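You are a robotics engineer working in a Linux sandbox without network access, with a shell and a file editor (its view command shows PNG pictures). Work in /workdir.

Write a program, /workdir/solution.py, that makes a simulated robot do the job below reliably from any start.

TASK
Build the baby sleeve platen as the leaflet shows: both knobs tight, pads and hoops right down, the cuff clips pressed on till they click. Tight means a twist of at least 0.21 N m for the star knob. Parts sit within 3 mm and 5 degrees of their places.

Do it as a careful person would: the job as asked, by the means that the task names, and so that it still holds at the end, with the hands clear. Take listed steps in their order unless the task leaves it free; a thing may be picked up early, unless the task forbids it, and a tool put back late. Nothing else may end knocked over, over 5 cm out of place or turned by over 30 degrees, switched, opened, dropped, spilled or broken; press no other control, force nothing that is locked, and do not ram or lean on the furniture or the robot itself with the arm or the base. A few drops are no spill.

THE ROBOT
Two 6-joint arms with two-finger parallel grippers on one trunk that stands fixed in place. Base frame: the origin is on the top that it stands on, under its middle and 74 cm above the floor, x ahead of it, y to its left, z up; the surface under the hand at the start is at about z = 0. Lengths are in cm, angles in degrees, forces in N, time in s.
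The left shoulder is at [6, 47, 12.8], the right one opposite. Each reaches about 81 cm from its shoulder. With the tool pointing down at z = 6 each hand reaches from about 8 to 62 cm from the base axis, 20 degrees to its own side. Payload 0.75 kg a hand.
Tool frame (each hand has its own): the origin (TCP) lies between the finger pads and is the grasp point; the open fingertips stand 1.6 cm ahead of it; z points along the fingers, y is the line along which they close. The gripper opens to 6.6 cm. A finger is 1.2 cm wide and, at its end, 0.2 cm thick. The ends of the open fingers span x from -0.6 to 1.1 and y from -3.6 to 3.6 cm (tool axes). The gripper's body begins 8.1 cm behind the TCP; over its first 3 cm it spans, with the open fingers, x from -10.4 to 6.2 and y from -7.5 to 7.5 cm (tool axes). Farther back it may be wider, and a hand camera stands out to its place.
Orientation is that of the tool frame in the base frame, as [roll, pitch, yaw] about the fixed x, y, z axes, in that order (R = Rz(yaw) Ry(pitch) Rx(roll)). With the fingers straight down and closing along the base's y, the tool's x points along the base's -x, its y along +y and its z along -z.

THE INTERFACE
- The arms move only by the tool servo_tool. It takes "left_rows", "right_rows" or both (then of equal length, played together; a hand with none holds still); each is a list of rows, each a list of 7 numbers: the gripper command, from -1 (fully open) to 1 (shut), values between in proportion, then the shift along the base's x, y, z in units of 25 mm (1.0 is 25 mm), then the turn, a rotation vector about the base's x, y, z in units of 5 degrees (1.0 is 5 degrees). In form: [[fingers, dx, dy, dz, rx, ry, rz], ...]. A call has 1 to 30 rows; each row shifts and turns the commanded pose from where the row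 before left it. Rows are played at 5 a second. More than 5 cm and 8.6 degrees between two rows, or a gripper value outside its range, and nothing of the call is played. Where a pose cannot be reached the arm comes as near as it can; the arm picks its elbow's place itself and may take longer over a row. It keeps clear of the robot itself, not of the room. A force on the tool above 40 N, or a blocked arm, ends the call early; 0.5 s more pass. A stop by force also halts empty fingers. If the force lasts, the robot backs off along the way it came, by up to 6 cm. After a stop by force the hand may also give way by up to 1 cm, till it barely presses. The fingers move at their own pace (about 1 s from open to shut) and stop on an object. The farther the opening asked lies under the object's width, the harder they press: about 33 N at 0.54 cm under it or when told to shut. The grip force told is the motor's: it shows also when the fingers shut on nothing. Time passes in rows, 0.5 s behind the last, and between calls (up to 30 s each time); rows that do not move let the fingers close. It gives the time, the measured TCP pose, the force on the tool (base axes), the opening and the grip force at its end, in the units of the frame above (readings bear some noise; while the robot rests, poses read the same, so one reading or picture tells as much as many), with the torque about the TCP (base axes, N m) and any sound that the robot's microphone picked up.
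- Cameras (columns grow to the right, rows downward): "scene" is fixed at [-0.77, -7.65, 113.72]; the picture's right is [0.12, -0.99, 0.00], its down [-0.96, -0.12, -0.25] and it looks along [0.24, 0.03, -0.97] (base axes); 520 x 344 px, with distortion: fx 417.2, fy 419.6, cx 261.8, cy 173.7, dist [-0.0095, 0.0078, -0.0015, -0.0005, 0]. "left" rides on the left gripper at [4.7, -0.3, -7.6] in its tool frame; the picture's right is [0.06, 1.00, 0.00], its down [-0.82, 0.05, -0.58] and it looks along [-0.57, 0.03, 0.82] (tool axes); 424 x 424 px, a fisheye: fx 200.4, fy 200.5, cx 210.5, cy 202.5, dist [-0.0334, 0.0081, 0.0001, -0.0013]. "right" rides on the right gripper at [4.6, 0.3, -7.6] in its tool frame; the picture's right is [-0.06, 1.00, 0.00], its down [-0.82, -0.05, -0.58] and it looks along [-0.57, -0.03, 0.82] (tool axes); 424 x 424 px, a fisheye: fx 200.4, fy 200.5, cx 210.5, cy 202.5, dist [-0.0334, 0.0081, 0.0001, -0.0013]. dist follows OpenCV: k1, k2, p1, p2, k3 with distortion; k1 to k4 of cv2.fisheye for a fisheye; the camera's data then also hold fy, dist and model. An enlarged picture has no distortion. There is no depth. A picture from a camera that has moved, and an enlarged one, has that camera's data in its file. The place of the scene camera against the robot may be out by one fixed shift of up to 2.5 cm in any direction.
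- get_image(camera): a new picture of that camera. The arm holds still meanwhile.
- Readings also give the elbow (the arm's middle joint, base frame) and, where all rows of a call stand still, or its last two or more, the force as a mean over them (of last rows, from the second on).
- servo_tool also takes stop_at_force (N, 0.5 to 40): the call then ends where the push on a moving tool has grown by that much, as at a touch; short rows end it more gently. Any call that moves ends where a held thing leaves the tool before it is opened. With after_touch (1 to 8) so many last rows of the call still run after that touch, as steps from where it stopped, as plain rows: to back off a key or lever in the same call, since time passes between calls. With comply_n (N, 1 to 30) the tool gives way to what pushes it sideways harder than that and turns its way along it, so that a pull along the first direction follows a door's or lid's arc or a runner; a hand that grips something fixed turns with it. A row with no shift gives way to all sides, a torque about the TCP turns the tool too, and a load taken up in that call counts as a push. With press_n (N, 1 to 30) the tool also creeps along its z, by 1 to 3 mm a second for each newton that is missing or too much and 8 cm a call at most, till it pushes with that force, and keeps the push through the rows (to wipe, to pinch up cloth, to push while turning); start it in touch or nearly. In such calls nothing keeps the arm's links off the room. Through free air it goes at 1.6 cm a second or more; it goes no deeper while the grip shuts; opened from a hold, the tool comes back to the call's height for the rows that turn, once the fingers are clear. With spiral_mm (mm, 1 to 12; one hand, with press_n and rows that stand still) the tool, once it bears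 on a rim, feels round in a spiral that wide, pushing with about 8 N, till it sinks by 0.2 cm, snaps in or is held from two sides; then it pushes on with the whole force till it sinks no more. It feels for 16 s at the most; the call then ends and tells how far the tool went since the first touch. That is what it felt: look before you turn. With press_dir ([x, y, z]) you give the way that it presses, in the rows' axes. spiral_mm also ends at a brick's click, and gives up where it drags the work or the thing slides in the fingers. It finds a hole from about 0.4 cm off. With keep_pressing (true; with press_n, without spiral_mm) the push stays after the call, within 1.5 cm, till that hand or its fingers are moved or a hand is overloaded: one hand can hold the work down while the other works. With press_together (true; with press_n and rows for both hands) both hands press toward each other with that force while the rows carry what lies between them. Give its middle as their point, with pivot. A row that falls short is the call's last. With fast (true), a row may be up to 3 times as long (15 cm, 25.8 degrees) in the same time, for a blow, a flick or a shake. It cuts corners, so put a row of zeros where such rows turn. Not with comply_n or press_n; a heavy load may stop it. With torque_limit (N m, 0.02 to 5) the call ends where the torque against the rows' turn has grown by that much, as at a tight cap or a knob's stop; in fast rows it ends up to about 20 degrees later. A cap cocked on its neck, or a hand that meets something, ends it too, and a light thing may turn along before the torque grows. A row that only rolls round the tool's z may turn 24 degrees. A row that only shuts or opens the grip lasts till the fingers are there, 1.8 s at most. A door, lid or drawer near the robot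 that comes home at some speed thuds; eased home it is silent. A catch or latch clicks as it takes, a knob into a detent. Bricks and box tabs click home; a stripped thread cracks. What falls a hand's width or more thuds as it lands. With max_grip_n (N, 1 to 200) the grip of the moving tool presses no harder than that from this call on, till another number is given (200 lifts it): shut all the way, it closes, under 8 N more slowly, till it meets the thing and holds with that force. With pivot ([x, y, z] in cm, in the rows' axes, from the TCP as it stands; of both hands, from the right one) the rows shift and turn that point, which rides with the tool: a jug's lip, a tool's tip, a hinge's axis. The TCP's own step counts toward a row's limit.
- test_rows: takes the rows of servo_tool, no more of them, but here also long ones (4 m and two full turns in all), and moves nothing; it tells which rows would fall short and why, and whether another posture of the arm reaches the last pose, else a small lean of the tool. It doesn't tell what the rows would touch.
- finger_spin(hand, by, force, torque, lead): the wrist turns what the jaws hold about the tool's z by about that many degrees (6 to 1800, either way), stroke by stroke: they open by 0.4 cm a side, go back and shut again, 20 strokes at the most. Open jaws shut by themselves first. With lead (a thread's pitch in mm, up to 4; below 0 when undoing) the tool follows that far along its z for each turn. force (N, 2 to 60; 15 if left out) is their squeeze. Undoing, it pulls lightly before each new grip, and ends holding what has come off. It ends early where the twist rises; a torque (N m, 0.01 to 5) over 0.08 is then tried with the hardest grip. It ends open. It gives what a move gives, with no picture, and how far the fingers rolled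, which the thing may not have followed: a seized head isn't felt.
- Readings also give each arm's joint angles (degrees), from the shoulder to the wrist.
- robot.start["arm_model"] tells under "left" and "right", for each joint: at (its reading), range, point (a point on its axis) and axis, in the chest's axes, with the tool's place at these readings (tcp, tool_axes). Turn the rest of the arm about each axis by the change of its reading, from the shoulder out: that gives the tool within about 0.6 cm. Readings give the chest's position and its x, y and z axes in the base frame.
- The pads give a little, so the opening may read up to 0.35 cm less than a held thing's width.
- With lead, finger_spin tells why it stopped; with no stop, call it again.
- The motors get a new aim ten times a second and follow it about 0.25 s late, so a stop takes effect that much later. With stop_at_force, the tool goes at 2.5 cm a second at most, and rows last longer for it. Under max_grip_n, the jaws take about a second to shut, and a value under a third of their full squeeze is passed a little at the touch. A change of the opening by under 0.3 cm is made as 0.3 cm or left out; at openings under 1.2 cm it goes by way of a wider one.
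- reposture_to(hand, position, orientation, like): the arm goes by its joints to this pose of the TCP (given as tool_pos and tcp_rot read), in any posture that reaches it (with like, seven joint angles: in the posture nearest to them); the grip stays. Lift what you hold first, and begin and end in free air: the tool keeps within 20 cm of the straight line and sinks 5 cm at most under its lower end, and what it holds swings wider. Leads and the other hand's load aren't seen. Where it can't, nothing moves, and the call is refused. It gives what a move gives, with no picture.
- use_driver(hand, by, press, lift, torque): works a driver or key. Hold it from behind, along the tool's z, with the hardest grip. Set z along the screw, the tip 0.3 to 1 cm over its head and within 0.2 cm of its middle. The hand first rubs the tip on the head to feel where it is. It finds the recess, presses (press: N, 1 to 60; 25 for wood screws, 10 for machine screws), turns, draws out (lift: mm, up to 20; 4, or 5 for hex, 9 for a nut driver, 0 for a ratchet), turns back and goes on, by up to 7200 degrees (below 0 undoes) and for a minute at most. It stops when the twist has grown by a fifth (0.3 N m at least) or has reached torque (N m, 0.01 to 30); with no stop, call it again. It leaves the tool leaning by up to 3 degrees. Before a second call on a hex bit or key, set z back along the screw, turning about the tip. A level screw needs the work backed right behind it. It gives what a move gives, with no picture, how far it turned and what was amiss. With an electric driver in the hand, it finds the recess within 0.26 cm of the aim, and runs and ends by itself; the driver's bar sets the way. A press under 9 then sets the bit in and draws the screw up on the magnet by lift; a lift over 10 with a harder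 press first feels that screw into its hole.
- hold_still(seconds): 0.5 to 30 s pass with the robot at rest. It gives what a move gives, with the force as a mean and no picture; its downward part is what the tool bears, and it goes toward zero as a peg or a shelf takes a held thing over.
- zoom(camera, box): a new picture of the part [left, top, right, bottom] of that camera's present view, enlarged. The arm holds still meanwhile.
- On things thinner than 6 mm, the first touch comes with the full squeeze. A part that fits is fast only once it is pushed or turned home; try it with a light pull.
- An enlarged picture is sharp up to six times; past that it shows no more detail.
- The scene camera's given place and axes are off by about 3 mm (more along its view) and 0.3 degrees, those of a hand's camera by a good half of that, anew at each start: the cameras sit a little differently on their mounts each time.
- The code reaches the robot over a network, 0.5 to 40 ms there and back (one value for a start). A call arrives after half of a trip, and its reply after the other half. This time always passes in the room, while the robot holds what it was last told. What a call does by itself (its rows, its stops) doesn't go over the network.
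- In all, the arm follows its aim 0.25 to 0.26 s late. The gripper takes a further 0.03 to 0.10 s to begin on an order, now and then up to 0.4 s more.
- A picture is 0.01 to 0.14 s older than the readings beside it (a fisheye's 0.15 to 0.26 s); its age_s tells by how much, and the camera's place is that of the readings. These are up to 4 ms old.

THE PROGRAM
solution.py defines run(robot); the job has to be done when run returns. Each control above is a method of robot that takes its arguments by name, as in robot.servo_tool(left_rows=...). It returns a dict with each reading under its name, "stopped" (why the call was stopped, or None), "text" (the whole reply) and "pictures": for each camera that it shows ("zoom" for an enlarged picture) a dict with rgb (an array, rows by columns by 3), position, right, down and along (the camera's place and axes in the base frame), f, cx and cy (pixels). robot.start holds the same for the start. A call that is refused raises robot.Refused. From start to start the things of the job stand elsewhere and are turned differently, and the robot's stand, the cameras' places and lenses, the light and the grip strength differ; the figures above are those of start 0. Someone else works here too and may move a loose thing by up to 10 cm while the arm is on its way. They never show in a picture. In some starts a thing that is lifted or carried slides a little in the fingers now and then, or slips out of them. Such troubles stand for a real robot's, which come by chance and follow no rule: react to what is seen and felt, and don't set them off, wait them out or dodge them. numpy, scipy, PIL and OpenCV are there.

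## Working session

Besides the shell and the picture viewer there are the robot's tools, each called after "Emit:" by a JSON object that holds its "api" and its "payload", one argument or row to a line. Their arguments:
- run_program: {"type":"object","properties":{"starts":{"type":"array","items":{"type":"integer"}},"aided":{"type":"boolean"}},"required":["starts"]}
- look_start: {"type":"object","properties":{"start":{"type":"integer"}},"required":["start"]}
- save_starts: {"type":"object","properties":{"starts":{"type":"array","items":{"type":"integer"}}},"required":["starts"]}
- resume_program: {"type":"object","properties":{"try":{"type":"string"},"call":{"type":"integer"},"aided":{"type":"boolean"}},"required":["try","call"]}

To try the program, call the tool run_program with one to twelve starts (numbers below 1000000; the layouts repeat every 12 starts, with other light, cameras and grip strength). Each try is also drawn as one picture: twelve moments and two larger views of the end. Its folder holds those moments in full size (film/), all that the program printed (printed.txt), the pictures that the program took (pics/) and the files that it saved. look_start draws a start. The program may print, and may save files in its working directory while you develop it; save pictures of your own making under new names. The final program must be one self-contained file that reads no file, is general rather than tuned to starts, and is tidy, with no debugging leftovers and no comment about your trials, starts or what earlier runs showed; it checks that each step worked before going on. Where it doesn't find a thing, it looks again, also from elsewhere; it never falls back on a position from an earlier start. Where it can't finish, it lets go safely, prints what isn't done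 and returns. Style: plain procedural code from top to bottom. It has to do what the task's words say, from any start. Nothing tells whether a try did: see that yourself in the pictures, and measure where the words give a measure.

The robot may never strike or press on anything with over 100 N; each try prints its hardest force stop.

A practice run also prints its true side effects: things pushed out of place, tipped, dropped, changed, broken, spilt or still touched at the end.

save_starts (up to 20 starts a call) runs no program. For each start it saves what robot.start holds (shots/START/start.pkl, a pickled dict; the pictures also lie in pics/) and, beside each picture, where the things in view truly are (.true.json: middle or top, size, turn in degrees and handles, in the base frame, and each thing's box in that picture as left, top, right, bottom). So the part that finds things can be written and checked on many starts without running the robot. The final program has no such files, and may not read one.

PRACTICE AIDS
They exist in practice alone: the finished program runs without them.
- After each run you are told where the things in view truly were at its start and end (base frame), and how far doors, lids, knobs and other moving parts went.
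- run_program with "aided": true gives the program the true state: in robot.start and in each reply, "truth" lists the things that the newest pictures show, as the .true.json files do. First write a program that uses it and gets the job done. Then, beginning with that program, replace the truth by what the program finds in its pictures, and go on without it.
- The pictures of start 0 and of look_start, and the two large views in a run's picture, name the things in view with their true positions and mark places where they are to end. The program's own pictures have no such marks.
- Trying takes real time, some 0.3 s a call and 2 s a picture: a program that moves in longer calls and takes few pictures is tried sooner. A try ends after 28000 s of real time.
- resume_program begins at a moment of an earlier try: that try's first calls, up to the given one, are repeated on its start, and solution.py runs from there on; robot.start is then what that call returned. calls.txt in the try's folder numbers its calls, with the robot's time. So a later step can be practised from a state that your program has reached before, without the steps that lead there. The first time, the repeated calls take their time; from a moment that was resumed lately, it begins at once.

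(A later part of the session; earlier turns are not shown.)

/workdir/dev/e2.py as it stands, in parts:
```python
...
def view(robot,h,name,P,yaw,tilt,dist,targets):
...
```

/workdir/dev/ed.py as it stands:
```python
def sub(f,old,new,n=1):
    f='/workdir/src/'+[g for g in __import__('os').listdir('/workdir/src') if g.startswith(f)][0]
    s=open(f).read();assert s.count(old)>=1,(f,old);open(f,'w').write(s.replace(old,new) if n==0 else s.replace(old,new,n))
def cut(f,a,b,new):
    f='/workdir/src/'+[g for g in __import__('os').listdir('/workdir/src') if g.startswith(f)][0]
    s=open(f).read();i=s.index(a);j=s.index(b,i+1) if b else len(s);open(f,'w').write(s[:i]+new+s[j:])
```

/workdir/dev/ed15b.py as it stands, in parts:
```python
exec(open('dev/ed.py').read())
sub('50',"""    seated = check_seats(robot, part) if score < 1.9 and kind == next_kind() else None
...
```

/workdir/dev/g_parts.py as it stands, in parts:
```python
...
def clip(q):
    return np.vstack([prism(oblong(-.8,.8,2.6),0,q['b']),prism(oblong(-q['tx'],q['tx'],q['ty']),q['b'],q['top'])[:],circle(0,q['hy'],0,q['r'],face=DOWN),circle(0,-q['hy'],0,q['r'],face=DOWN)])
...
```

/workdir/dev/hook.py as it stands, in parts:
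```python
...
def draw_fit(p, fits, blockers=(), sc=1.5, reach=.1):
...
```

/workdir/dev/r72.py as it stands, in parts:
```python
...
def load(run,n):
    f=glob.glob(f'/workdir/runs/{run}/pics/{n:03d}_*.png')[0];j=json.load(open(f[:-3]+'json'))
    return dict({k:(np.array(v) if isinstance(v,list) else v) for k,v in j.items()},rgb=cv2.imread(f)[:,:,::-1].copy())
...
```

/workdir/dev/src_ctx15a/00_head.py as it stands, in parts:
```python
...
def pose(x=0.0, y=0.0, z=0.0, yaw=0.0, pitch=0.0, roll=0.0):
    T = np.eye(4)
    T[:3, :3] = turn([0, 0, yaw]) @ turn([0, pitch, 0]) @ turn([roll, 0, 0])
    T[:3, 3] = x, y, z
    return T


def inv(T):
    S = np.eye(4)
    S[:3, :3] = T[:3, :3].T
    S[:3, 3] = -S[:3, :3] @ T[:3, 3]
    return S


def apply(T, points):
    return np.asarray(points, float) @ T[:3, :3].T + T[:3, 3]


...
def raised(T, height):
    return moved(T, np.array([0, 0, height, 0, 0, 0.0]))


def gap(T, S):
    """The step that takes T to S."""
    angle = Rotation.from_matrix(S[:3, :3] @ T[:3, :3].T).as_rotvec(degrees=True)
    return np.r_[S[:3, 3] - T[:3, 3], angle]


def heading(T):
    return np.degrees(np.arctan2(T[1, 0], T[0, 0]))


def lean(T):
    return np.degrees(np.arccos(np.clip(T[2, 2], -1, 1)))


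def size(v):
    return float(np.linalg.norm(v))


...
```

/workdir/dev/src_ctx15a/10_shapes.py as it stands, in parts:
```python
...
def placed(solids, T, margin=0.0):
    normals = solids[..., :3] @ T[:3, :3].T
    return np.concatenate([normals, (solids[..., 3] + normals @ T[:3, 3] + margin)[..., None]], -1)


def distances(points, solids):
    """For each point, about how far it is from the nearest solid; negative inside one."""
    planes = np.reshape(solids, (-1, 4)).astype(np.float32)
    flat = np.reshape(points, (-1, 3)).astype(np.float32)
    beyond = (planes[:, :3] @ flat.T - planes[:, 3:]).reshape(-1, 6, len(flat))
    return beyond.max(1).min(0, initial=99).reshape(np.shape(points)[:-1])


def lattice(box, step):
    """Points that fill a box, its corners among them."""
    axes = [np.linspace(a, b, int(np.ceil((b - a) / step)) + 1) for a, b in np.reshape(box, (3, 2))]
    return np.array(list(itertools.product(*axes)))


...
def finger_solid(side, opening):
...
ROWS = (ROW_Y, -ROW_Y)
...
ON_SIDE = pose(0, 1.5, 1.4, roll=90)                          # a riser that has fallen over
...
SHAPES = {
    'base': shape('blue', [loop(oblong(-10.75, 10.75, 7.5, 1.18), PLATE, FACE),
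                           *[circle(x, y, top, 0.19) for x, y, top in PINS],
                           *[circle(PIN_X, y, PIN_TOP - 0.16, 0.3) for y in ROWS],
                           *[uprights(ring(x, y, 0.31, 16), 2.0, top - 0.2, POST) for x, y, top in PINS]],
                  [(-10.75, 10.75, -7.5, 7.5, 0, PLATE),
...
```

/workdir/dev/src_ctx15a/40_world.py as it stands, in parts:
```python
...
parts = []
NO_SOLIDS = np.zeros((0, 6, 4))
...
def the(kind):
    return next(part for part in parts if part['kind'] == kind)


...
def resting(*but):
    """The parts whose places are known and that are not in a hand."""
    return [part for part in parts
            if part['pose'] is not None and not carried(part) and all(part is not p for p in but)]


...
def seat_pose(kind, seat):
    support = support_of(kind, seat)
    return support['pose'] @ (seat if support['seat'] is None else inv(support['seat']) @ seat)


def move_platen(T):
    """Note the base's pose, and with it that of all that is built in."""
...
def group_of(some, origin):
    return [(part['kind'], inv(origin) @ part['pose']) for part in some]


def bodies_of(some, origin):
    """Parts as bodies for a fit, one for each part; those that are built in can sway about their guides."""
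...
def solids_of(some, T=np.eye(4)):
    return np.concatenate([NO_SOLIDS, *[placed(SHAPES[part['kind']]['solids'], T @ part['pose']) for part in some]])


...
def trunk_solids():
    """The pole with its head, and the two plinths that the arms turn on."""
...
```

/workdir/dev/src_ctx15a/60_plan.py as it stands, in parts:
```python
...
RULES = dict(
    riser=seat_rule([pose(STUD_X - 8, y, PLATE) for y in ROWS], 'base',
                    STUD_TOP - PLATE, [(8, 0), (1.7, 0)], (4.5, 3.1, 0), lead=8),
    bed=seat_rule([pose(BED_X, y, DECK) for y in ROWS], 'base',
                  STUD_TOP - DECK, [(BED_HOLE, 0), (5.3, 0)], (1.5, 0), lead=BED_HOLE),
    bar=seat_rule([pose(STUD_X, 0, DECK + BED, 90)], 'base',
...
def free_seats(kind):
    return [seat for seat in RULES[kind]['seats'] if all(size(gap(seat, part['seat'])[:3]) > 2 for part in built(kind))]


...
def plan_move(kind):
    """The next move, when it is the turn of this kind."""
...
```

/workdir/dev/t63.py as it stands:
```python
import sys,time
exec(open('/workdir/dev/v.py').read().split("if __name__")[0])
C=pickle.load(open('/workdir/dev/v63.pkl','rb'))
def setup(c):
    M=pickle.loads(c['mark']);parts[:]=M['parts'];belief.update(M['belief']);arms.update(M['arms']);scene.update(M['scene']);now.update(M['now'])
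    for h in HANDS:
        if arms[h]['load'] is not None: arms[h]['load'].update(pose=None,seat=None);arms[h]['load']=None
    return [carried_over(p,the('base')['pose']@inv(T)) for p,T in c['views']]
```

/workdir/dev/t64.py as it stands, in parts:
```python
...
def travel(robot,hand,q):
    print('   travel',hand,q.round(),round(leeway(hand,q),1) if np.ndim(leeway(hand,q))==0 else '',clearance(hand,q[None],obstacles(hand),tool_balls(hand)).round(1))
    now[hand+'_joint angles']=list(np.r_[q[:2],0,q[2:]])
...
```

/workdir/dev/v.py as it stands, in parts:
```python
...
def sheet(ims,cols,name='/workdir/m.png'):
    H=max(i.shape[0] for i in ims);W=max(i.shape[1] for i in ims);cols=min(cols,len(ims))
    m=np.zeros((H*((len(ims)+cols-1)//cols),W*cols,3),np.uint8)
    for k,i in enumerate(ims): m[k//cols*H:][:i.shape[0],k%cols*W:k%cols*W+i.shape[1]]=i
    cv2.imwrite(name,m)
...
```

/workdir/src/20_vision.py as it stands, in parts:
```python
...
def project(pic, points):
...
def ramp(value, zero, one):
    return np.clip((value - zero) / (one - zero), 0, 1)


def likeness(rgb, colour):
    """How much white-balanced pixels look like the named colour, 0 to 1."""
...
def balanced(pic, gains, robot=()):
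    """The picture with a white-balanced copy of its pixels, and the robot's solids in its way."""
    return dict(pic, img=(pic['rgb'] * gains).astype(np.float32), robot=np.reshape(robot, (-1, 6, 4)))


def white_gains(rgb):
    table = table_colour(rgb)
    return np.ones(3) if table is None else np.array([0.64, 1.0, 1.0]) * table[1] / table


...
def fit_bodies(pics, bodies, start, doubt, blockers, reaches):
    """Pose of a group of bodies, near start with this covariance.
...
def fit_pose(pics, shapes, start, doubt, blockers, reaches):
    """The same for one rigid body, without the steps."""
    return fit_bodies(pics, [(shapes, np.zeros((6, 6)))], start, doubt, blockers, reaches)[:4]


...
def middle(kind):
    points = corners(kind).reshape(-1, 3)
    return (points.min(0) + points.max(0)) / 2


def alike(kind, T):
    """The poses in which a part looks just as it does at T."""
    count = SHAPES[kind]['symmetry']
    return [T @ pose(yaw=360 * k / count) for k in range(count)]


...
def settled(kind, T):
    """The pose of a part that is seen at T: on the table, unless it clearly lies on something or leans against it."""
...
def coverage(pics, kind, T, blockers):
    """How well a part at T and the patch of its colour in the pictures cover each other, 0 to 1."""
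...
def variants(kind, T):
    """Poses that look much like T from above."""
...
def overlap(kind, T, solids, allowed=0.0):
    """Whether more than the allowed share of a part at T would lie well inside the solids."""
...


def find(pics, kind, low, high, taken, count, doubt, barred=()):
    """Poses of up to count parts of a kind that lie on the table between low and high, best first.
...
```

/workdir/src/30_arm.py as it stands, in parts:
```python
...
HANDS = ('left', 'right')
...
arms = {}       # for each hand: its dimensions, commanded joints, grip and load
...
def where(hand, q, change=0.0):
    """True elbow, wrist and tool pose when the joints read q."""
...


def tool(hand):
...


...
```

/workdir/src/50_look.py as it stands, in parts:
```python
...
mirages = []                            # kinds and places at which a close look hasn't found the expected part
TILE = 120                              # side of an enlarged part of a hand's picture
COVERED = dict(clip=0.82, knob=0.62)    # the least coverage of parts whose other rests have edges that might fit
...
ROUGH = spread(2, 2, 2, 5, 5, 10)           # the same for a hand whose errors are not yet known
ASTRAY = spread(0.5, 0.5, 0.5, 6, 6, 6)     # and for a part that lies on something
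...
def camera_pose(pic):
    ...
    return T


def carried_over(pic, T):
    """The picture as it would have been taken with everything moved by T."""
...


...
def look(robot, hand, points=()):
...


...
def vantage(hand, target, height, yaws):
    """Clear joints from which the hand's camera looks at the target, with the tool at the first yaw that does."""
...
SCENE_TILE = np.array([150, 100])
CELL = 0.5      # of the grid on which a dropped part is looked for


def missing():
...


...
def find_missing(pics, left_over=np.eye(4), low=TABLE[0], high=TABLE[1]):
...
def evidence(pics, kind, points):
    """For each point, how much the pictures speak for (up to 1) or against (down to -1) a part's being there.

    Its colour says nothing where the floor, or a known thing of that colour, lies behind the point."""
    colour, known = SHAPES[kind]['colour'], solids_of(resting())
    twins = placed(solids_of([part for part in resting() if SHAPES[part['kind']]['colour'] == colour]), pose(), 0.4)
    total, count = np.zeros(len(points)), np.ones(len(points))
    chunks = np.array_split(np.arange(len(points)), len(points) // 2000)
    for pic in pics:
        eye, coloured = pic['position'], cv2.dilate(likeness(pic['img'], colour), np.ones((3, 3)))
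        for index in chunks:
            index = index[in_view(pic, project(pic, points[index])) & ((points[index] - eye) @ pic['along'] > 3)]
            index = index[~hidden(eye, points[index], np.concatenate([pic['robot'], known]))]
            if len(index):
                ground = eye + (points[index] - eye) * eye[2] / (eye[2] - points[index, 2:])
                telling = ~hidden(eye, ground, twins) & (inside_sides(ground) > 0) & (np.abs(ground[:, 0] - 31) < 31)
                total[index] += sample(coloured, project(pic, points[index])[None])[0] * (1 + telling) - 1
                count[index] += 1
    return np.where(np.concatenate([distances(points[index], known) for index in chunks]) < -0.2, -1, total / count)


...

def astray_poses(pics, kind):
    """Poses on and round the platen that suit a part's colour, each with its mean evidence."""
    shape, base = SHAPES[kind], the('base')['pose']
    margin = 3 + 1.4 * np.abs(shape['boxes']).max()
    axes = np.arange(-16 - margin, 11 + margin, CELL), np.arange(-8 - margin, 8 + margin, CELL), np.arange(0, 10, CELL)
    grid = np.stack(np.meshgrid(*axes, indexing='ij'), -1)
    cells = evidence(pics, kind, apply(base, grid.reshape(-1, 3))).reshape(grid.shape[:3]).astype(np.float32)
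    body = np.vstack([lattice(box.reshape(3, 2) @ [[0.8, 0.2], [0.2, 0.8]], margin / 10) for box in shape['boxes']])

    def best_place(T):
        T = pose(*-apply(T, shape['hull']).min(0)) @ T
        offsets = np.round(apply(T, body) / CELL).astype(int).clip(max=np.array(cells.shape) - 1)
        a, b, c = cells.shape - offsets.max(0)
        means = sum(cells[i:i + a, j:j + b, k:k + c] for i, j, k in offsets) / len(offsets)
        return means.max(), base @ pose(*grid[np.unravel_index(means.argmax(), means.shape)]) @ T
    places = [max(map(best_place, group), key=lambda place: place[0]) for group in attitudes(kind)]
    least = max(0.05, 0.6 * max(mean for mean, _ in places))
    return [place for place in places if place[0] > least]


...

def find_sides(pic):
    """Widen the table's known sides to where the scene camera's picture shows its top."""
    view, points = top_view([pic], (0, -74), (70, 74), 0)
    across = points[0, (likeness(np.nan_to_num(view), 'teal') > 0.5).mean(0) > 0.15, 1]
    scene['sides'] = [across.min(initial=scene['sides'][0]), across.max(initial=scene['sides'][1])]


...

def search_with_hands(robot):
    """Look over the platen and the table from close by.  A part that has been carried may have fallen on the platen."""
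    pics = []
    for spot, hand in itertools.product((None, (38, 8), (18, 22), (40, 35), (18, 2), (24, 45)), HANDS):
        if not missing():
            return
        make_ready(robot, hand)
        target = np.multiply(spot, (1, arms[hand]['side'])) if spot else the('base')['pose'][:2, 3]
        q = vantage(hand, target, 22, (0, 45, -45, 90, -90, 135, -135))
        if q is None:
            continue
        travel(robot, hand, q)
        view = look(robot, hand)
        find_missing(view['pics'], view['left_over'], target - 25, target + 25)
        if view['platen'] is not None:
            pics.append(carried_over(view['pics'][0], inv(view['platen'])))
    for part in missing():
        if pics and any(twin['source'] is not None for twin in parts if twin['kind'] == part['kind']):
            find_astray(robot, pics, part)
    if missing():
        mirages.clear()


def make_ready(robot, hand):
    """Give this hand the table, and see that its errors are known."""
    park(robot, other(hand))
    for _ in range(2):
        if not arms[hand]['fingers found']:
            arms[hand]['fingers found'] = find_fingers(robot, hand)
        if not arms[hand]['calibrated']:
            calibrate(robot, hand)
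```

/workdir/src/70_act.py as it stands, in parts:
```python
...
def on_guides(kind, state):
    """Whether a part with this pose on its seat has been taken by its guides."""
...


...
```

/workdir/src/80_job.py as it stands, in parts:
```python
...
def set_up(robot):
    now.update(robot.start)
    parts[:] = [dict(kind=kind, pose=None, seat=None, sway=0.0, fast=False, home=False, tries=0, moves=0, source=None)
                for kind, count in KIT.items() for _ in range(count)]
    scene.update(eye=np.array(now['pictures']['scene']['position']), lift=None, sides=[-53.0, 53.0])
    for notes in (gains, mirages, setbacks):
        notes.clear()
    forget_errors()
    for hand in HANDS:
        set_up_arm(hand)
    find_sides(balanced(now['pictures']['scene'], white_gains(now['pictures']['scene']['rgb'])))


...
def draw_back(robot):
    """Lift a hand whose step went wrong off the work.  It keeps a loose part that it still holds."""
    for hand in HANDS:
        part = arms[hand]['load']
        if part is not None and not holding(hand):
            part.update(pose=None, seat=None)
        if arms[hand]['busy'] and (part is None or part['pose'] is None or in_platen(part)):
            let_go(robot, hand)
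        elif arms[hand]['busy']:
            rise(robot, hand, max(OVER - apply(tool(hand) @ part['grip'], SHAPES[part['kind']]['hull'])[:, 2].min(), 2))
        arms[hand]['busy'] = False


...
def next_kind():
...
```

```bash
cd /workdir && sed -n 75,100p src/20_vision.py; cat > dev/rp.py <<'E'
# replay a search from a final build's saved pictures
import json,os,time
exec(open('/workdir/dev/t63.py').read())
setup(C[0])
def loadpic(run,name):
    d=json.load(open(f'/workdir/runs/{run}/pics/{name}.json'));p={k:np.array(v) if isinstance(v,list) else v for k,v in d.items()}
    p['rgb']=cv2.imread(f'/workdir/runs/{run}/pics/{name}.png')[:,:,::-1].copy();hand=name.split('_')[1]
    p=balanced(p,white_gains(p['rgb']));T=camera_pose(p)@inv(arms[hand]['camera'])
    p['robot']=np.concatenate([placed(np.array([finger_solid(s,6.6) for s in (1,-1)]),T,.2),trunk_solids()]);return p
def state(base,seats,others):
    for p in parts: p.update(pose=None,seat=None,sway=0.0,home=False,tries=0,source=None)
    for kind,k in seats:
        p=[p for p in parts if p['kind']==kind and p['seat'] is None][0];p.update(seat=RULES[kind]['seats'][k],home=True,source=np.zeros(3))
    move_platen(base)
    for kind,x,y,yaw in others:
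        p=[p for p in parts if p['kind']==kind and p['seat'] is None and p['pose'] is None][0];p['pose']=pose(x,y,0,yaw)@pose(*-middle(kind)*(1,1,0))
    parts[:]=[p for p in parts if p['kind']!='leaflet']
def aligned(run,names):
    out=[]
    for name in names:
        p=loadpic(run,name);B=the('base')['pose'];bodies=bodies_of(resting(),B);best=None
        for S in [B]+find([p],'base',B[:2,3]-14,B[:2,3]+14,NO_SOLIDS,1,ROUGH)+[pose(x,y)@B for x in (-1.5,1.5) for y in (-1.5,1.5)]:
            f=fit_bodies([p],[(group_of(resting(),B),np.zeros((6,6)))],S,ROUGH,NO_SOLIDS,(2.4,1.6,1.2,.6,.3,.15,.1))
            if best is None or f[3]>best[3]: best=f
            if best[2]>.75: break
        print(name,gap(B,best[0]).round(1),round(best[2],2),best[3])
        if best[2]>.55: out.append(carried_over(p,B@inv(best[0])))
    return out
E
cat > dev/rp1.py <<'E'
exec(open('/workdir/dev/rp.py').read())
state(pose(23.4,2.1,0,-7),[('riser',0 if ROWS[0]>0 else 1)],[('bed',17.5,29.7,-103),('pad',41.4,2.3,-67),('hoop',40.2,28.1,-99),('bed',7.8,-22.2,109),('pad',49.8,-11.6,91),('hoop',43.3,-26.3,-12),('bar',49.1,5.1,173),('clip',29,40.4,53),('knob',33.4,47.1,-167),('clip',21.7,-46.4,156),('knob',41.4,-37.4,0)])
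pics=aligned('064_start123','1070_left 1074_right 1078_left 1082_right 1086_left 1090_right 1094_left 1099_right 1103_left 1107_right'.split())
pickle.dump((pics,parts),open('dev/rp123.pkl','wb'))
sheet([draw_fit(p,[([(q['kind'],q['pose']) for q in resting()]+[('riser',pose(21.3,1.8,1,-173)@ON_SIDE)],pose())],sc=1.1) for p in pics[:6]],3,'/workdir/m1.png')
E
cat > dev/rp2.py <<'E'
exec(open('/workdir/dev/rp.py').read())
state(pose(24,-10.2,0,6),[('riser',0),('riser',1),('bed',0),('bed',1),('bar',0),('knob',0 if ROWS[0]<0 else 1)],[('pad',39.3,7.9,-85),('hoop',45.7,25.1,170),('pad',47.9,-34.3,60),('hoop',39.2,-32.5,68),('clip',32.2,43.6,17),('clip',28.2,-40.5,-71)])
pics=aligned('064_start126','1864_left 1868_right 1872_left 1876_right 1880_left 1884_right 1888_left 1892_right 1896_left 1900_right'.split())
pickle.dump((pics,parts),open('dev/rp126.pkl','wb'))
E
(python3 dev/rp1.py > /tmp/a.txt 2>&1 &  python3 dev/rp2.py > /tmp/b.txt 2>&1; wait); grep -v "find base" /tmp/a.txt /tmp/b.txt | cut -c1-150
```

```text
    neutral = ramp(a, -0.32, -0.15) * ramp(a, 0.4, 0.22) * ramp(np.abs(b), 0.36, 0.22)
    if colour == 'black':
        return np.maximum(neutral * np.maximum(ramp(rgb[..., 1], 105, 80), 0.6 * ramp(rgb[..., 1], 200, 160)),
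                          ramp(rgb.max(-1), 65, 50))
    return neutral * ramp(rgb[..., 1], 62, 85)


def balanced(pic, gains, robot=()):
    """The picture with a white-balanced copy of its pixels, and the robot's solids in its way."""
    return dict(pic, img=(pic['rgb'] * gains).astype(np.float32), robot=np.reshape(robot, (-1, 6, 4)))


def white_gains(rgb):
    table = table_colour(rgb)
    return np.ones(3) if table is None else np.array([0.64, 1.0, 1.0]) * table[1] / table


def sample(img, uv):
    uv = uv.astype(np.float32)
    return cv2.remap(img, uv[..., 0], uv[..., 1], cv2.INTER_LINEAR, borderMode=cv2.BORDER_REPLICATE)


# ---------------------------------------------------------------- edge fitting

def seen_edges(pic, shape, T, solids):
    """Indices, places, pixels and outward picture normals of a shape's edge points that are in view."""
/tmp/a.txt:1070_left [-0.4 -1.7 -0.3 -3.1 -0.6 -2.1] 0.77 859
/tmp/a.txt:1074_right [-0.8  1.6  0.2  2.2  0.4  0. ] 0.79 763
/tmp/a.txt:1078_left [-0.1 -1.1 -0.2 -3.1 -1.  -2.3] 0.78 1122
/tmp/a.txt:1082_right [-0.2  1.6  0.7  2.2 -0.7 -0.4] 0.77 1110
/tmp/a.txt:1086_left [-0.9 -1.8  0.6 -3.  -0.6 -1.7] 0.75 874
/tmp/a.txt:1090_right [-0.1  1.5  1.4  2.5 -0.7 -0.7] 0.77 866
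/tmp/a.txt:1094_left [-0.1 -0.3  0.1 -1.9 -2.7 -1.9] 0.7 681
/tmp/a.txt:1099_right [ 0.9  1.1  0.7  1.5 -1.7 -0.5] 0.76 779
/tmp/a.txt:1103_left [-0.5 -1.8 -0.5 -3.   0.2 -2. ] 0.78 772
/tmp/a.txt:1107_right [-0.7  1.6  0.5  2.3  0.3 -0.3] 0.73 796
/tmp/b.txt:1864_left [ 0.  -0.2  0.   0.  -1.3 -0.1] 0.68 866
/tmp/b.txt:1868_right [-0.4 -0.1  0.   0.7  0.5  5.7] 0.73 1084
/tmp/b.txt:1872_left [ 0.3 -0.4 -0.1 -0.3 -1.  -0.4] 0.73 734
/tmp/b.txt:1876_right [ 0.1 -1.   0.   0.7  0.5  6. ] 0.75 1238
/tmp/b.txt:1880_left [ 0.4 -0.7 -0.1 -0.7 -0.9 -0.3] 0.51 372
/tmp/b.txt:1884_right [-1.4  0.4  0.2  0.6  0.5  5.4] 0.63 769
/tmp/b.txt:1888_left [ 0.6  0.1 -0.8  0.4 -2.6  0.2] 0.68 367
/tmp/b.txt:1892_right [-2.3 -1.8 -0.3 -0.5 -0.3  5.8] 0.68 567
/tmp/b.txt:1896_left [ 0.1 -0.5  0.3 -0.2 -0.8 -0.1] 0.67 681
/tmp/b.txt:1900_right [0.6 0.4 0.  0.6 0.6 6.2] 0.66 690
```

View /workdir/m1.png

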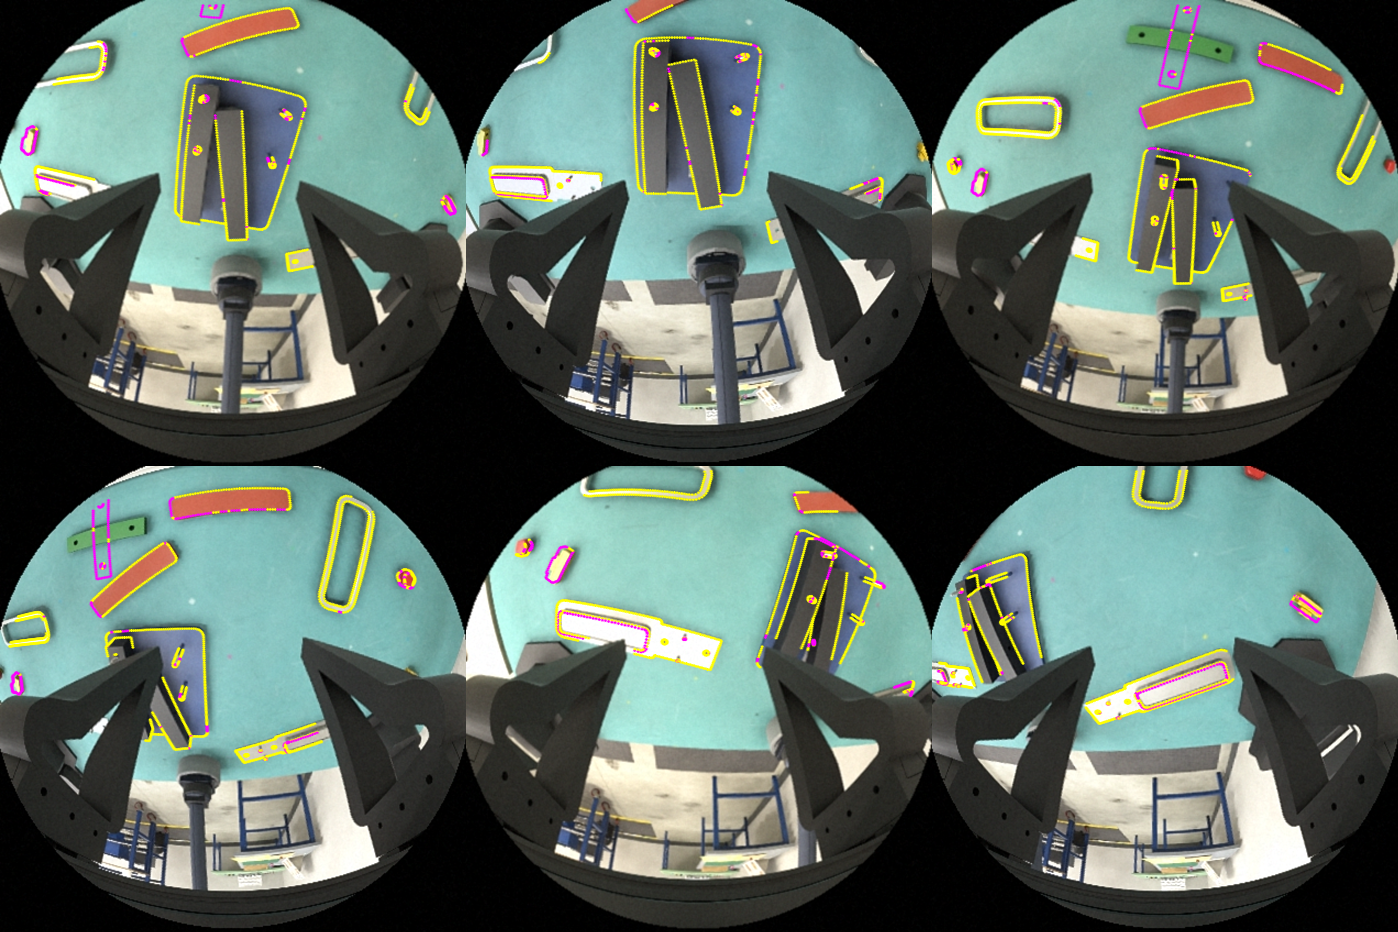

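```bash
cd /workdir && cat > dev/rp3.py <<'E'
exec(open('/workdir/dev/rp.py').read())
pics,P=pickle.load(open('dev/rp123.pkl','rb'));parts[:]=P;kind='riser';taken=solids_of(resting())
t=time.time();G=astray_poses(pics,kind);print(len(G),round(time.time()-t))
def row(mean,g):
    T,_,share,count=fit_pose(pics,[(kind,pose())],g,ASTRAY,taken,(0.9,0.5,0.25,0.15))
    print(round(mean,2),apply(g,middle(kind)).round(1),round(heading(g)),round(lean(g)),'->',apply(T,middle(kind)).round(1),round(heading(T)),round(lean(T)),round(share,2),count,overlap(kind,T,placed(taken,pose(),-.3)),round(coverage(pics,kind,T,taken),2))
for mean,g in sorted(G,key=lambda a:-a[0])[:14]: row(mean,g)
row(0,pose(21.3,1.8,1,-173)@ON_SIDE);row(0,pose(21.3,1.8,1,-173))
E
python3 dev/rp3.py
```

```text
54 25
0.71 [24.1  0.6  2.1] -172 45 -> [24.   0.7  2.1] -173 54 0.29 361 False 0.67
0.71 [24.1  0.6  2.1] 8 45 -> [24.   0.7  2.1] 8 51 0.29 330 False 0.67
0.71 [24.1  0.6  2.1] -172 45 -> [24.   0.7  2.1] -172 39 0.26 302 False 0.67
0.71 [24.1  0.6  2.1] 8 45 -> [24.1  0.7  2.1] 8 39 0.28 325 False 0.67
0.69 [24.1  0.6  2. ] -172 60 -> [24.2  0.7  1.4] -173 58 0.25 255 False 0.68
0.69 [24.1  0.6  2. ] 8 60 -> [24.1  0.7  1.8] 7 59 0.23 263 False 0.67
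0.69 [24.1  0.6  2. ] -172 60 -> [24.2  0.8  1.7] -172 56 0.26 320 False 0.68
0.69 [24.1  0.6  2. ] 8 60 -> [24.   0.8  1.7] 8 55 0.26 313 False 0.68
0.68 [24.1  0.6  2. ] -172 30 -> [23.9  0.5  1.3] -172 27 0.31 273 False 0.67
0.68 [24.1  0.6  2. ] 8 30 -> [24.   0.6  1.4] 8 31 0.32 277 False 0.66
0.68 [25.4  0.7  1.9] -167 90 -> [25.2  0.7  1.7] -165 87 0.19 151 False 0.66
0.68 [25.4  0.7  1.9] -167 90 -> [25.   0.8  1.4] -166 88 0.21 175 False 0.68
0.68 [25.4  0.7  1.9] 13 90 -> [25.   0.7  1.4] 15 92 0.22 185 False 0.67
0.68 [25.4  0.7  1.9] 13 90 -> [25.1  0.7  1.7] 15 92 0.19 135 False 0.66
0 [21.3  1.8  2.4] -173 90 -> [21.3  1.8  2.3] -173 90 0.96 738 False 0.71
0 [21.3  1.8  2.5] -173 0 -> [21.4  1.7  2.4] -173 4 0.75 646 False 0.71
```

```bash
cd /workdir && cp -r src dev/src_ctx15b && cat > dev/ed15c.py <<'E'
exec(open('dev/ed.py').read())
cut('50',"def astray_poses","def find_sides",'''def astray_poses(pics, kind, origin, area):
    """Poses in and round an area at the origin that suit a part's colour, each with its mean evidence.

    For each way to be turned, these are the best place of all, and the best one on top of the known things."""
    shape = SHAPES[kind]
    margin = 3 + 1.4 * np.abs(shape['boxes']).max()
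    axes = [np.arange(low - margin, high + margin, CELL) for low, high in area]
    grid = np.stack(np.meshgrid(*axes, np.arange(0, 10, CELL), indexing='ij'), -1)
    points = apply(origin, grid.reshape(-1, 3))
    cells = evidence(pics, kind, points).reshape(grid.shape[:3]).astype(np.float32)
    filled = np.concatenate([distances(row + [0, 0, CELL / 2], solids_of(resting())) < 0
                             for row in np.split(points, len(grid))]).reshape(cells.shape)
    ground = cv2.erode((filled * np.arange(1, cells.shape[2] + 1)).max(2).astype(np.int16), np.ones((3, 3)))
    body, whole = (np.vstack([lattice(box.reshape(3, 2) @ [[1 - skin, skin], [skin, 1 - skin]], margin / 10)
                              for box in shape['boxes']]) for skin in (0.2, 0))

    def best_places(T):
        T = pose(*-apply(T, shape['hull']).min(0)) @ T
        inner, outer = (np.round(apply(T, some) / CELL).astype(int).clip(0, np.array(cells.shape) - 1)
                        for some in (body, whole))
        a, b, c = cells.shape - np.r_[outer.max(0)[:2], inner[:, 2].max()]
        means = sum(cells[i:i + a, j:j + b, k:k + c] for i, j, k in inner) / len(inner)
        lift = np.max([ground[i:i + a, j:j + b] - k for i, j, k in outer], 0).clip(min=0)
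        return [(some.max(), origin @ pose(*grid[np.unravel_index(some.argmax(), some.shape)]) @ T)
                for some in (means, np.where(np.arange(c) == lift[..., None], means, -1))]
    places = [max(column, key=lambda place: place[0])
              for group in attitudes(kind) for column in zip(*map(best_places, group))]
    least = max(0.05, 0.6 * max(mean for mean, _ in places))
    return [place for place in places if place[0] > least]


def fit_astray(pics, kind, origin, area):
    """The best pose of a part that lies on something in or round an area at the origin: its score, and the pose."""
    taken, fits = solids_of(resting()), []

    def try_from(mean, guess):
        T, _, share, count = fit_pose(pics, [(kind, pose())], guess, ASTRAY, taken, (0.9, 0.5, 0.25, 0.15))
        if share > 0.4 and count > 40 and not overlap(kind, T, placed(taken, pose(), -0.3)):
            fits.append((mean + share + coverage(pics, kind, T, taken), T))
        return share, mean, T
    tries = sorted((try_from(*place) for place in astray_poses(pics, kind, origin, area)), key=lambda fit: -fit[0])
    for (_, mean, T), slide in itertools.product(tries[:6], () if kind in COVERED else (1.5, -1.5, 3, -3)):
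        try_from(mean, T @ pose(slide))
    print('  astray', kind, [(round(float(m), 2), apply(T, middle(kind)).round(1).tolist(), round(heading(T)), round(lean(T))) for m, T in sorted(fits, key=lambda f: -f[0])[:4]])  # dev
    return max(fits, key=lambda fit: fit[0], default=(0, None))


def find_astray(robot, views, part):
    """Look for a part on the platen or against it; in doubt, also where it fell, and on its seats from close by.

    If it is on a seat, it counts as built in."""
    kind = part['kind']
    pics = [carried_over(view['pics'][0], inv(view['platen'])) for view in views if view['platen'] is not None]
    score, T = fit_astray(pics, kind, the('base')['pose'], ((-16, 11), (-8, 8)))
    if score < SURE and kind in falls:
        pics = [carried_over(view['pics'][0], inv(view['left_over'])) for view in views]
        fallen = fit_astray(pics, kind, pose(*falls[kind]), ((-10, 10), (-10, 10)))
        score, T = fallen if fallen[0] > score else (score, T)
    seats = free_seats(kind) if kind == next_kind() else []
    if seats and (score < SURE or any(size(gap(seat_pose(kind, seat), T)[:3]) < 2 for seat in seats)):
        seated = check_seats(robot, part)
        T = T if seated is None else seated
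    if T is not None:
        part['pose'] = settled(kind, T)
        for seat in (S for seat in seats for S in alike(kind, seat)):
            if on_guides(kind, inv(seat_pose(kind, seat)) @ part['pose']):
                part.update(seat=seat, home=False, tries=0)


''')
cut('50',"def search_with_hands","def make_ready",'''def search_spots(hand):
    """Where a hand looks for missing parts: at the platen, where they fell, and over its side of the table."""
    kinds = {part['kind'] for part in missing()}
    return [the('base')['pose'][:2, 3], *[place for kind, place in falls.items() if kind in kinds],
            *np.multiply([(38, 8), (18, 22), (40, 35), (18, 2), (24, 45)], (1, arms[hand]['side']))]


def search_with_hands(robot):
    """Look over the platen and the table from close by.  A part that has been carried may have fallen on something."""
    views = []
    for hand, target in (pair for targets in zip(*map(search_spots, HANDS)) for pair in zip(HANDS, targets)):
        if not missing():
            return
        make_ready(robot, hand)
        q = vantage(hand, target, 22, (0, 45, -45, 90, -90, 135, -135))
        if q is not None:
            travel(robot, hand, q)
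            views.append(look(robot, hand))
            find_missing(views[-1]['pics'], views[-1]['left_over'], target - 25, target + 25)
    for part in missing():
        if any(twin['source'] is not None for twin in parts if twin['kind'] == part['kind']):
            find_astray(robot, views, part)
    if missing():
        mirages.clear()


''')
sub('50',"""TILE = 120 ""","""falls = {}                              # for each kind, where the hand was when it last lost such a part
TILE = 120 """)
sub('50',"""CELL = 0.5      # of the grid on which a dropped part is looked for
""","""CELL = 0.5      # of the grid on which a dropped part is looked for
SURE = 1.9      # a score of such a part's fit that leaves no doubt
""")
sub('80',"(gains, mirages, setbacks)","(gains, mirages, falls, setbacks)")
sub('80',"""            part.update(pose=None, seat=None)
""","""            part.update(pose=None, seat=None)
            falls[part['kind']] = tool(hand)[:2, 3]
""")
E
python3 dev/ed15c.py && cat > dev/rp4.py <<'E'
exec(open('/workdir/dev/rp.py').read())
check_seats=lambda r,p:print('check_seats')
def go(pics,kind):
    t=time.time();part=[p for p in missing() if p['kind']==kind][0]
    find_astray(None,[dict(pics=[p],platen=pose(),left_over=pose()) for p in pics],part)
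    print('->',None if part['pose'] is None else (apply(part['pose'],middle(kind)).round(1),round(heading(part['pose'])),round(lean(part['pose'])),part['seat'] is not None),round(time.time()-t))
    if part['pose'] is not None and part['seat'] is None:
        p=plan_move(kind);print('plan',p['cost'],p.get('part',{}).get('kind'),p.get('hand'),p.get('hold'),p.get('final'),round(time.time()-t))
if sys.argv[1]=='a':
    pics,P=pickle.load(open('dev/rp123.pkl','rb'));parts[:]=P;go(pics,'riser')
    for c in C:
        if c['run'].endswith('93'): go(setup(c),'riser');break
else:
    pics,P=pickle.load(open('dev/rp126.pkl','rb'));parts[:]=P;falls['knob']=np.array([35.,3.]);go(pics,'knob')
    for c in C:
        if c['run'].endswith('84'): go(setup(c),'hoop');break
E
(python3 dev/rp4.py a > /tmp/a.txt 2>&1 &  python3 dev/rp4.py b > /tmp/b.txt 2>&1; wait); grep -v "state" /tmp/a.txt /tmp/b.txt | cut -c1-250
```

```text
/tmp/a.txt:  astray riser [(1.57, [23.2, 1.0, 3.3], 8, 11)]
/tmp/a.txt:check_seats
/tmp/a.txt:-> (array([23.2,  1. ,  3.3]), 8, 11, False) 77
/tmp/a.txt:plan 5.201608121082275 riser right 7 True 77
/tmp/a.txt:  astray riser [(2.34, [24.5, -7.1, 2.4], 102, 1), (2.34, [24.5, -7.1, 2.5], 102, 1), (2.34, [24.5, -7.1, 2.4], 102, 1), (2.34, [24.5, -7.1, 2.4], 102, 1)]
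/tmp/a.txt:-> (array([24.5, -7.1,  2.4]), 102, 1, False) 76
/tmp/a.txt:plan 5.45630377782552 riser right 7 True 76
/tmp/b.txt:  astray knob []
/tmp/b.txt:  astray knob [(1.24, [37.9, 9.4, 2.3], -110, 79), (1.09, [37.9, 9.0, 3.1], -121, 80), (1.09, [38.1, 9.0, 3.0], -83, 84), (1.04, [38.0, 9.1, 3.2], -60, 78)]
/tmp/b.txt:check_seats
/tmp/b.txt:-> (array([37.9,  9.4,  2.3]), -110, 79, False) 36
/tmp/b.txt:plan 22.40120387834236 knob left 125 False 52
/tmp/b.txt:  astray hoop [(2.17, [37.5, -15.5, 4.5], 139, 29), (2.17, [37.5, -15.5, 4.5], 139, 29), (2.13, [37.5, -15.5, 4.5], 139, 29), (2.13, [37.5, -15.5, 4.5], 139, 29)]
/tmp/b.txt:-> (array([ 37.5, -15.5,   4.5]), 139, 29, False) 50
/tmp/b.txt:plan 3.4651201222413777 hoop right 7 True 50
```

```bash
cd /workdir && cat > dev/rp5.py <<'E'
exec(open('/workdir/dev/rp.py').read())
pics,P=pickle.load(open('dev/rp123.pkl','rb'));parts[:]=P
g=lattice((8,36,-5,9,2.4,2.4),.5);n=len(np.unique(g[:,0]))
for z in (1.7,3.0):
    g[:,2]=z;e=evidence(pics,'riser',np.vstack([g,g]))[:len(g)].reshape(n,-1)
    for r in e.T[::-2]: print(''.join(' .:123456789#'[0 if v<-.3 else 1 if v<0 else 2 if v<.1 else 2+min(int(v*10),10)] for v in r))
    print()
ims=[cv2.cvtColor((likeness(p['img'],'black')*255).astype(np.uint8),cv2.COLOR_GRAY2BGR) for p in pics[:3]]
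pics,P=pickle.load(open('dev/rp126.pkl','rb'));parts[:]=P;taken=solids_of(resting())
for yaw in range(0,72,12):
    T,_,s,n=fit_pose(pics,[('knob',pose())],pose(38.4,9.2,.9,yaw),ASTRAY,taken,(.9,.5,.25,.15));print(apply(T,middle('knob')).round(1),round(lean(T)),round(s,2),n,round(coverage(pics,'knob',T,taken),2))
for p in pics[:6]:
    u=project(p,np.array([38.4,9.2,2.])).astype(int).clip(35,389);ims.append(cv2.resize(p['rgb'][u[1]-35:u[1]+35,u[0]-35:u[0]+35,::-1],(424,424),interpolation=cv2.INTER_CUBIC))
sheet(ims,3)
E
python3 dev/rp5.py
```

```text
            ::::...... .                                 
           ::::              :::...... ..                
           :::                               :::....     
            . ..::::::                              .    
            ....26776644432........:::             :.    
           ....::1231234456566655555443:::....:::::..    
           ...:11111233333333333433333343443457764322    
     :122222222233344444444444444444445555567886321.     
    .1222222333344455555555555666678788888888861:.       
     14444445555567888888888887877777776544211:          
          58866666666666555543221211::...                
            ..........                                   
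                                ..                       
                                              .          
                                                         

             :::...    ..  .....                         
             ::              :::.........                
             :                               :::....     
              ...:::::                              .    
              ...:24544331::::::::::::             :.    
              ....:1245666667755544444422:....:::::..    
             ..:12211222222222222222232333344565521:.    
       122222222222233333333333333343433444456732:1..    
       22222222223334444444455555667888888888862....     
       2333344444568888888888777777666654321:..          
           :455444555554433432211.1:::::....             
              ............. .                            
                                 .            .          
                                              ..         
                                                         

[38.3  9.2  1.9] 2 0.41 226 0.75
[38.4  9.2  2. ] 4 0.52 296 0.76
[38.4  9.3  2. ] 4 0.56 312 0.76
[38.4  9.2  2. ] 2 0.53 293 0.75
[38.4  9.2  2. ] 1 0.51 278 0.75
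[38.3  9.2  2. ] 4 0.49 276 0.75
```

View /workdir/m.png

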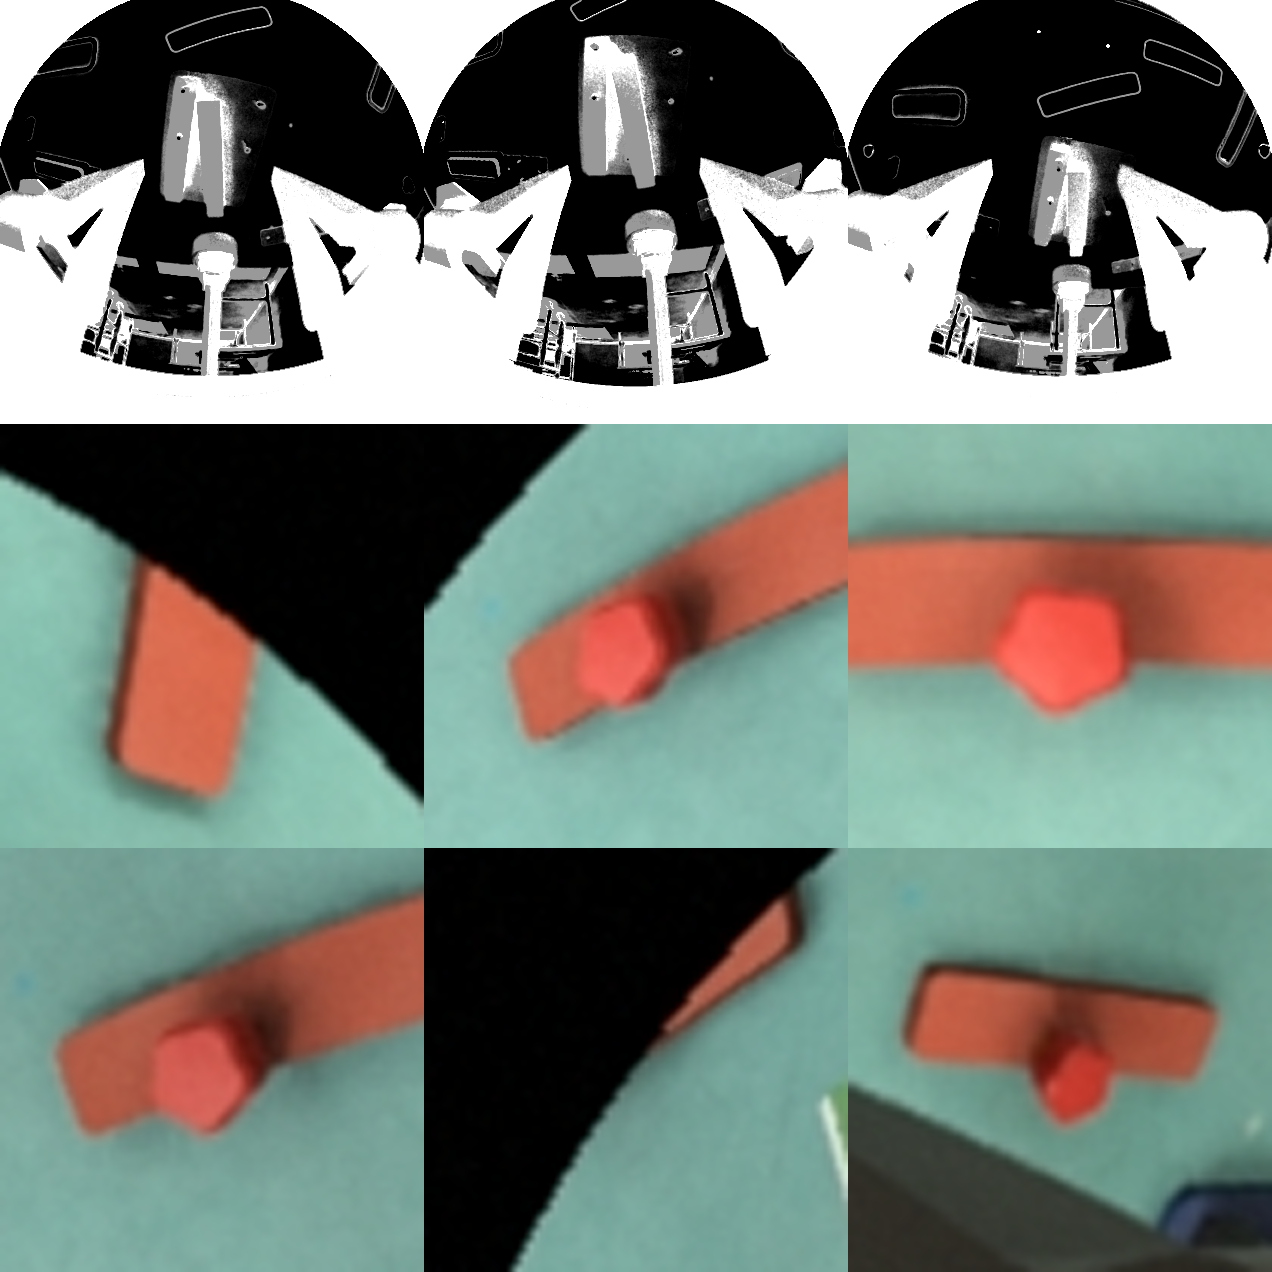

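```bash
cd /workdir && cat > dev/ed15d.py <<'E'
exec(open('dev/ed.py').read())
sub('50',"""        eye, coloured = pic['position'], cv2.dilate(likeness(pic['img'], colour), np.ones((3, 3)))
""","""        eye, coloured = pic['position'], cv2.dilate(ramp(likeness(pic['img'], colour), 0, 0.6), np.ones((3, 3)))
""")
cut('50',"def fit_astray","    print('  astray'",'''def mistakable(kind, T):
    """The poses that colour alone can't tell from T: a small part's other rests, a long one slid lengthwise."""
    if kind not in COVERED:
        return [T @ pose(slide) for slide in (1.5, -1.5, 3, -3)]
    return [raised(S, (apply(T, middle(kind)) - apply(S, middle(kind)))[2]) for S in variants(kind, T)]


def fit_astray(pics, kind, origin, area):
    """The best pose of a part that lies on something in or round an area at the origin: its score, and the pose."""
    taken, fits = solids_of(resting()), []

    def try_from(mean, guess):
        T, _, share, count = fit_pose(pics, [(kind, pose())], guess, ASTRAY, taken, (0.9, 0.5, 0.25, 0.15))
        if share > 0.4 and count > 40 and not overlap(kind, T, placed(taken, pose(), -0.3)):
            fits.append((mean + share + coverage(pics, kind, T, taken), T))
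        return share, mean, T
    tries = [try_from(*place) for place in astray_poses(pics, kind, origin, area)]
    for _ in range(2):
        best = sorted(tries, key=lambda fit: -fit[0])[:2 if kind in COVERED else 5]
        tries = [try_from(mean, S) for _, mean, T in best for S in mistakable(kind, T)]
''')
E
python3 dev/ed15d.py; (python3 dev/rp4.py a > /tmp/a.txt 2>&1 &  python3 dev/rp4.py b > /tmp/b.txt 2>&1; wait); grep -v "state" /tmp/a.txt /tmp/b.txt | cut -c1-250
```

```text
/tmp/a.txt:  astray riser [(2.33, [21.4, 1.7, 2.4], -173, 4), (2.32, [21.4, 1.7, 2.4], -173, 4), (2.32, [21.3, 1.7, 2.4], -173, 4), (2.26, [22.8, 1.9, 2.4], -173, 5)]
/tmp/a.txt:-> (array([21.4,  1.7,  2.4]), -173, 4, False) 104
/tmp/a.txt:plan 6.788093115680355 riser left 0 True 104
/tmp/a.txt:  astray riser [(2.57, [24.5, -7.0, 2.4], 102, 87), (2.57, [24.5, -7.0, 2.4], -78, 87), (2.53, [24.5, -7.0, 2.5], -78, 92), (2.52, [24.5, -7.0, 2.5], 102, 92)]
/tmp/a.txt:-> (array([24.5, -7. ,  2.4]), 102, 87, False) 76
/tmp/a.txt:  site 2.9
/tmp/a.txt:  plan riser [50. 50. 11. 11.]
/tmp/a.txt:plan 10.954460376120743 riser left 18 True 80
/tmp/b.txt:  astray knob []
/tmp/b.txt:  astray knob [(1.5, [38.4, 9.2, 2.0], 177, 2), (1.49, [38.4, 9.3, 2.0], -117, 4), (1.47, [38.3, 9.2, 2.0], 177, 5), (1.46, [38.4, 9.2, 2.0], -106, 1)]
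/tmp/b.txt:check_seats
/tmp/b.txt:-> (array([38.4,  9.2,  2. ]), 177, 2, False) 64
/tmp/b.txt:plan 18.244767824829967 knob right 24 False 67
/tmp/b.txt:  astray hoop [(2.19, [37.5, -15.5, 4.5], 139, 29), (2.19, [37.5, -15.5, 4.5], 139, 29), (2.19, [37.5, -15.5, 4.5], 139, 29), (2.19, [37.5, -15.5, 4.5], 139, 29)]
/tmp/b.txt:-> (array([ 37.5, -15.5,   4.5]), 139, 29, False) 54
/tmp/b.txt:plan 3.4651201222413777 hoop right 7 True 54
```

```bash
cd /workdir && ls runs/064_start127/film runs/064_start122/film | head -20; grep -n "stop\|force" runs/064_start127/calls.txt | head -5; tail -3 runs/064_start127/calls.txt; sed -n 268,303p src/30_arm.py
```

```text
runs/064_start122/film:
00_0s.png
01_71s.png
02_147s.png
03_238s.png
04_383s.png
05_757s.png
06_939s.png
07_1292s.png
08_1597s.png
09_1969s.png
10_2664s.png
11_2836s.png

runs/064_start127/film:
00_0s.png
01_59s.png
02_152s.png
03_303s.png
04_410s.png
1943 2806.3 s get_image
1944 2806.3 s zoom
1945 2810.3 s servo_tool
        q[used] += np.linalg.lstsq((miss[0] - miss[1:]).T / 0.01, miss[0], rcond=0.02)[0]
    return q


def steer(robot, hand, T, point=(0, 0, 0), within=0.07, **options):
    """Take the tool to T in free air; correct it till the point is within so many cm, or it meets something."""
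    goal, before = solve(hand, T), np.array(now[hand + '_wrist_force'])

    def touching():
        return size(now[hand + '_wrist_force'] - before) > 15
    for _ in range(3):
        if touching() or np.abs(joints(hand) - goal)[[0, 2]].max() < 0.3:
            break
        if shift(robot, hand, T, rest=0, **options):
            raise Trouble(now['stopped'])
    if np.abs(joints(hand) - goal)[[0, 2]].max() > 1.8:
        raise Trouble("the %s arm won't go where it is sent" % hand)
    for _ in range(3):
        miss = apply(T, point) - apply(tool(hand), point)
        if touching() or (size(miss * [1, 1, 0.5]) < within and abs(gap(tool(hand), T)[5]) < 0.4):
            break
        if drive(robot, hand, [trimmed(hand, T, point)], rest=0):
            raise Trouble(now['stopped'])
    print('    steered', (apply(tool(hand), point) - apply(T, point)).round(2), gap(T, tool(hand))[3:].round(1), touching() * 'BEARS')  # dev


def roll(robot, hand, angle, step, **options):
    """Turn the tool about its own axis, so many degrees a row."""
    n = int(abs(angle) / step) + 1
    return play(robot, hand, arms[hand]['aim'] + np.outer(np.arange(1, n + 1) / n, [0, 0, 0, 0, 0, angle]), **options)


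def set_fingers(robot, hand, opening):
    arms[hand]['grip'] = float(np.clip(1 - 2 * opening / OPEN, -1, 1))
    play(robot, hand, [], rest=2)
    return now[hand + '_grip_width']
```

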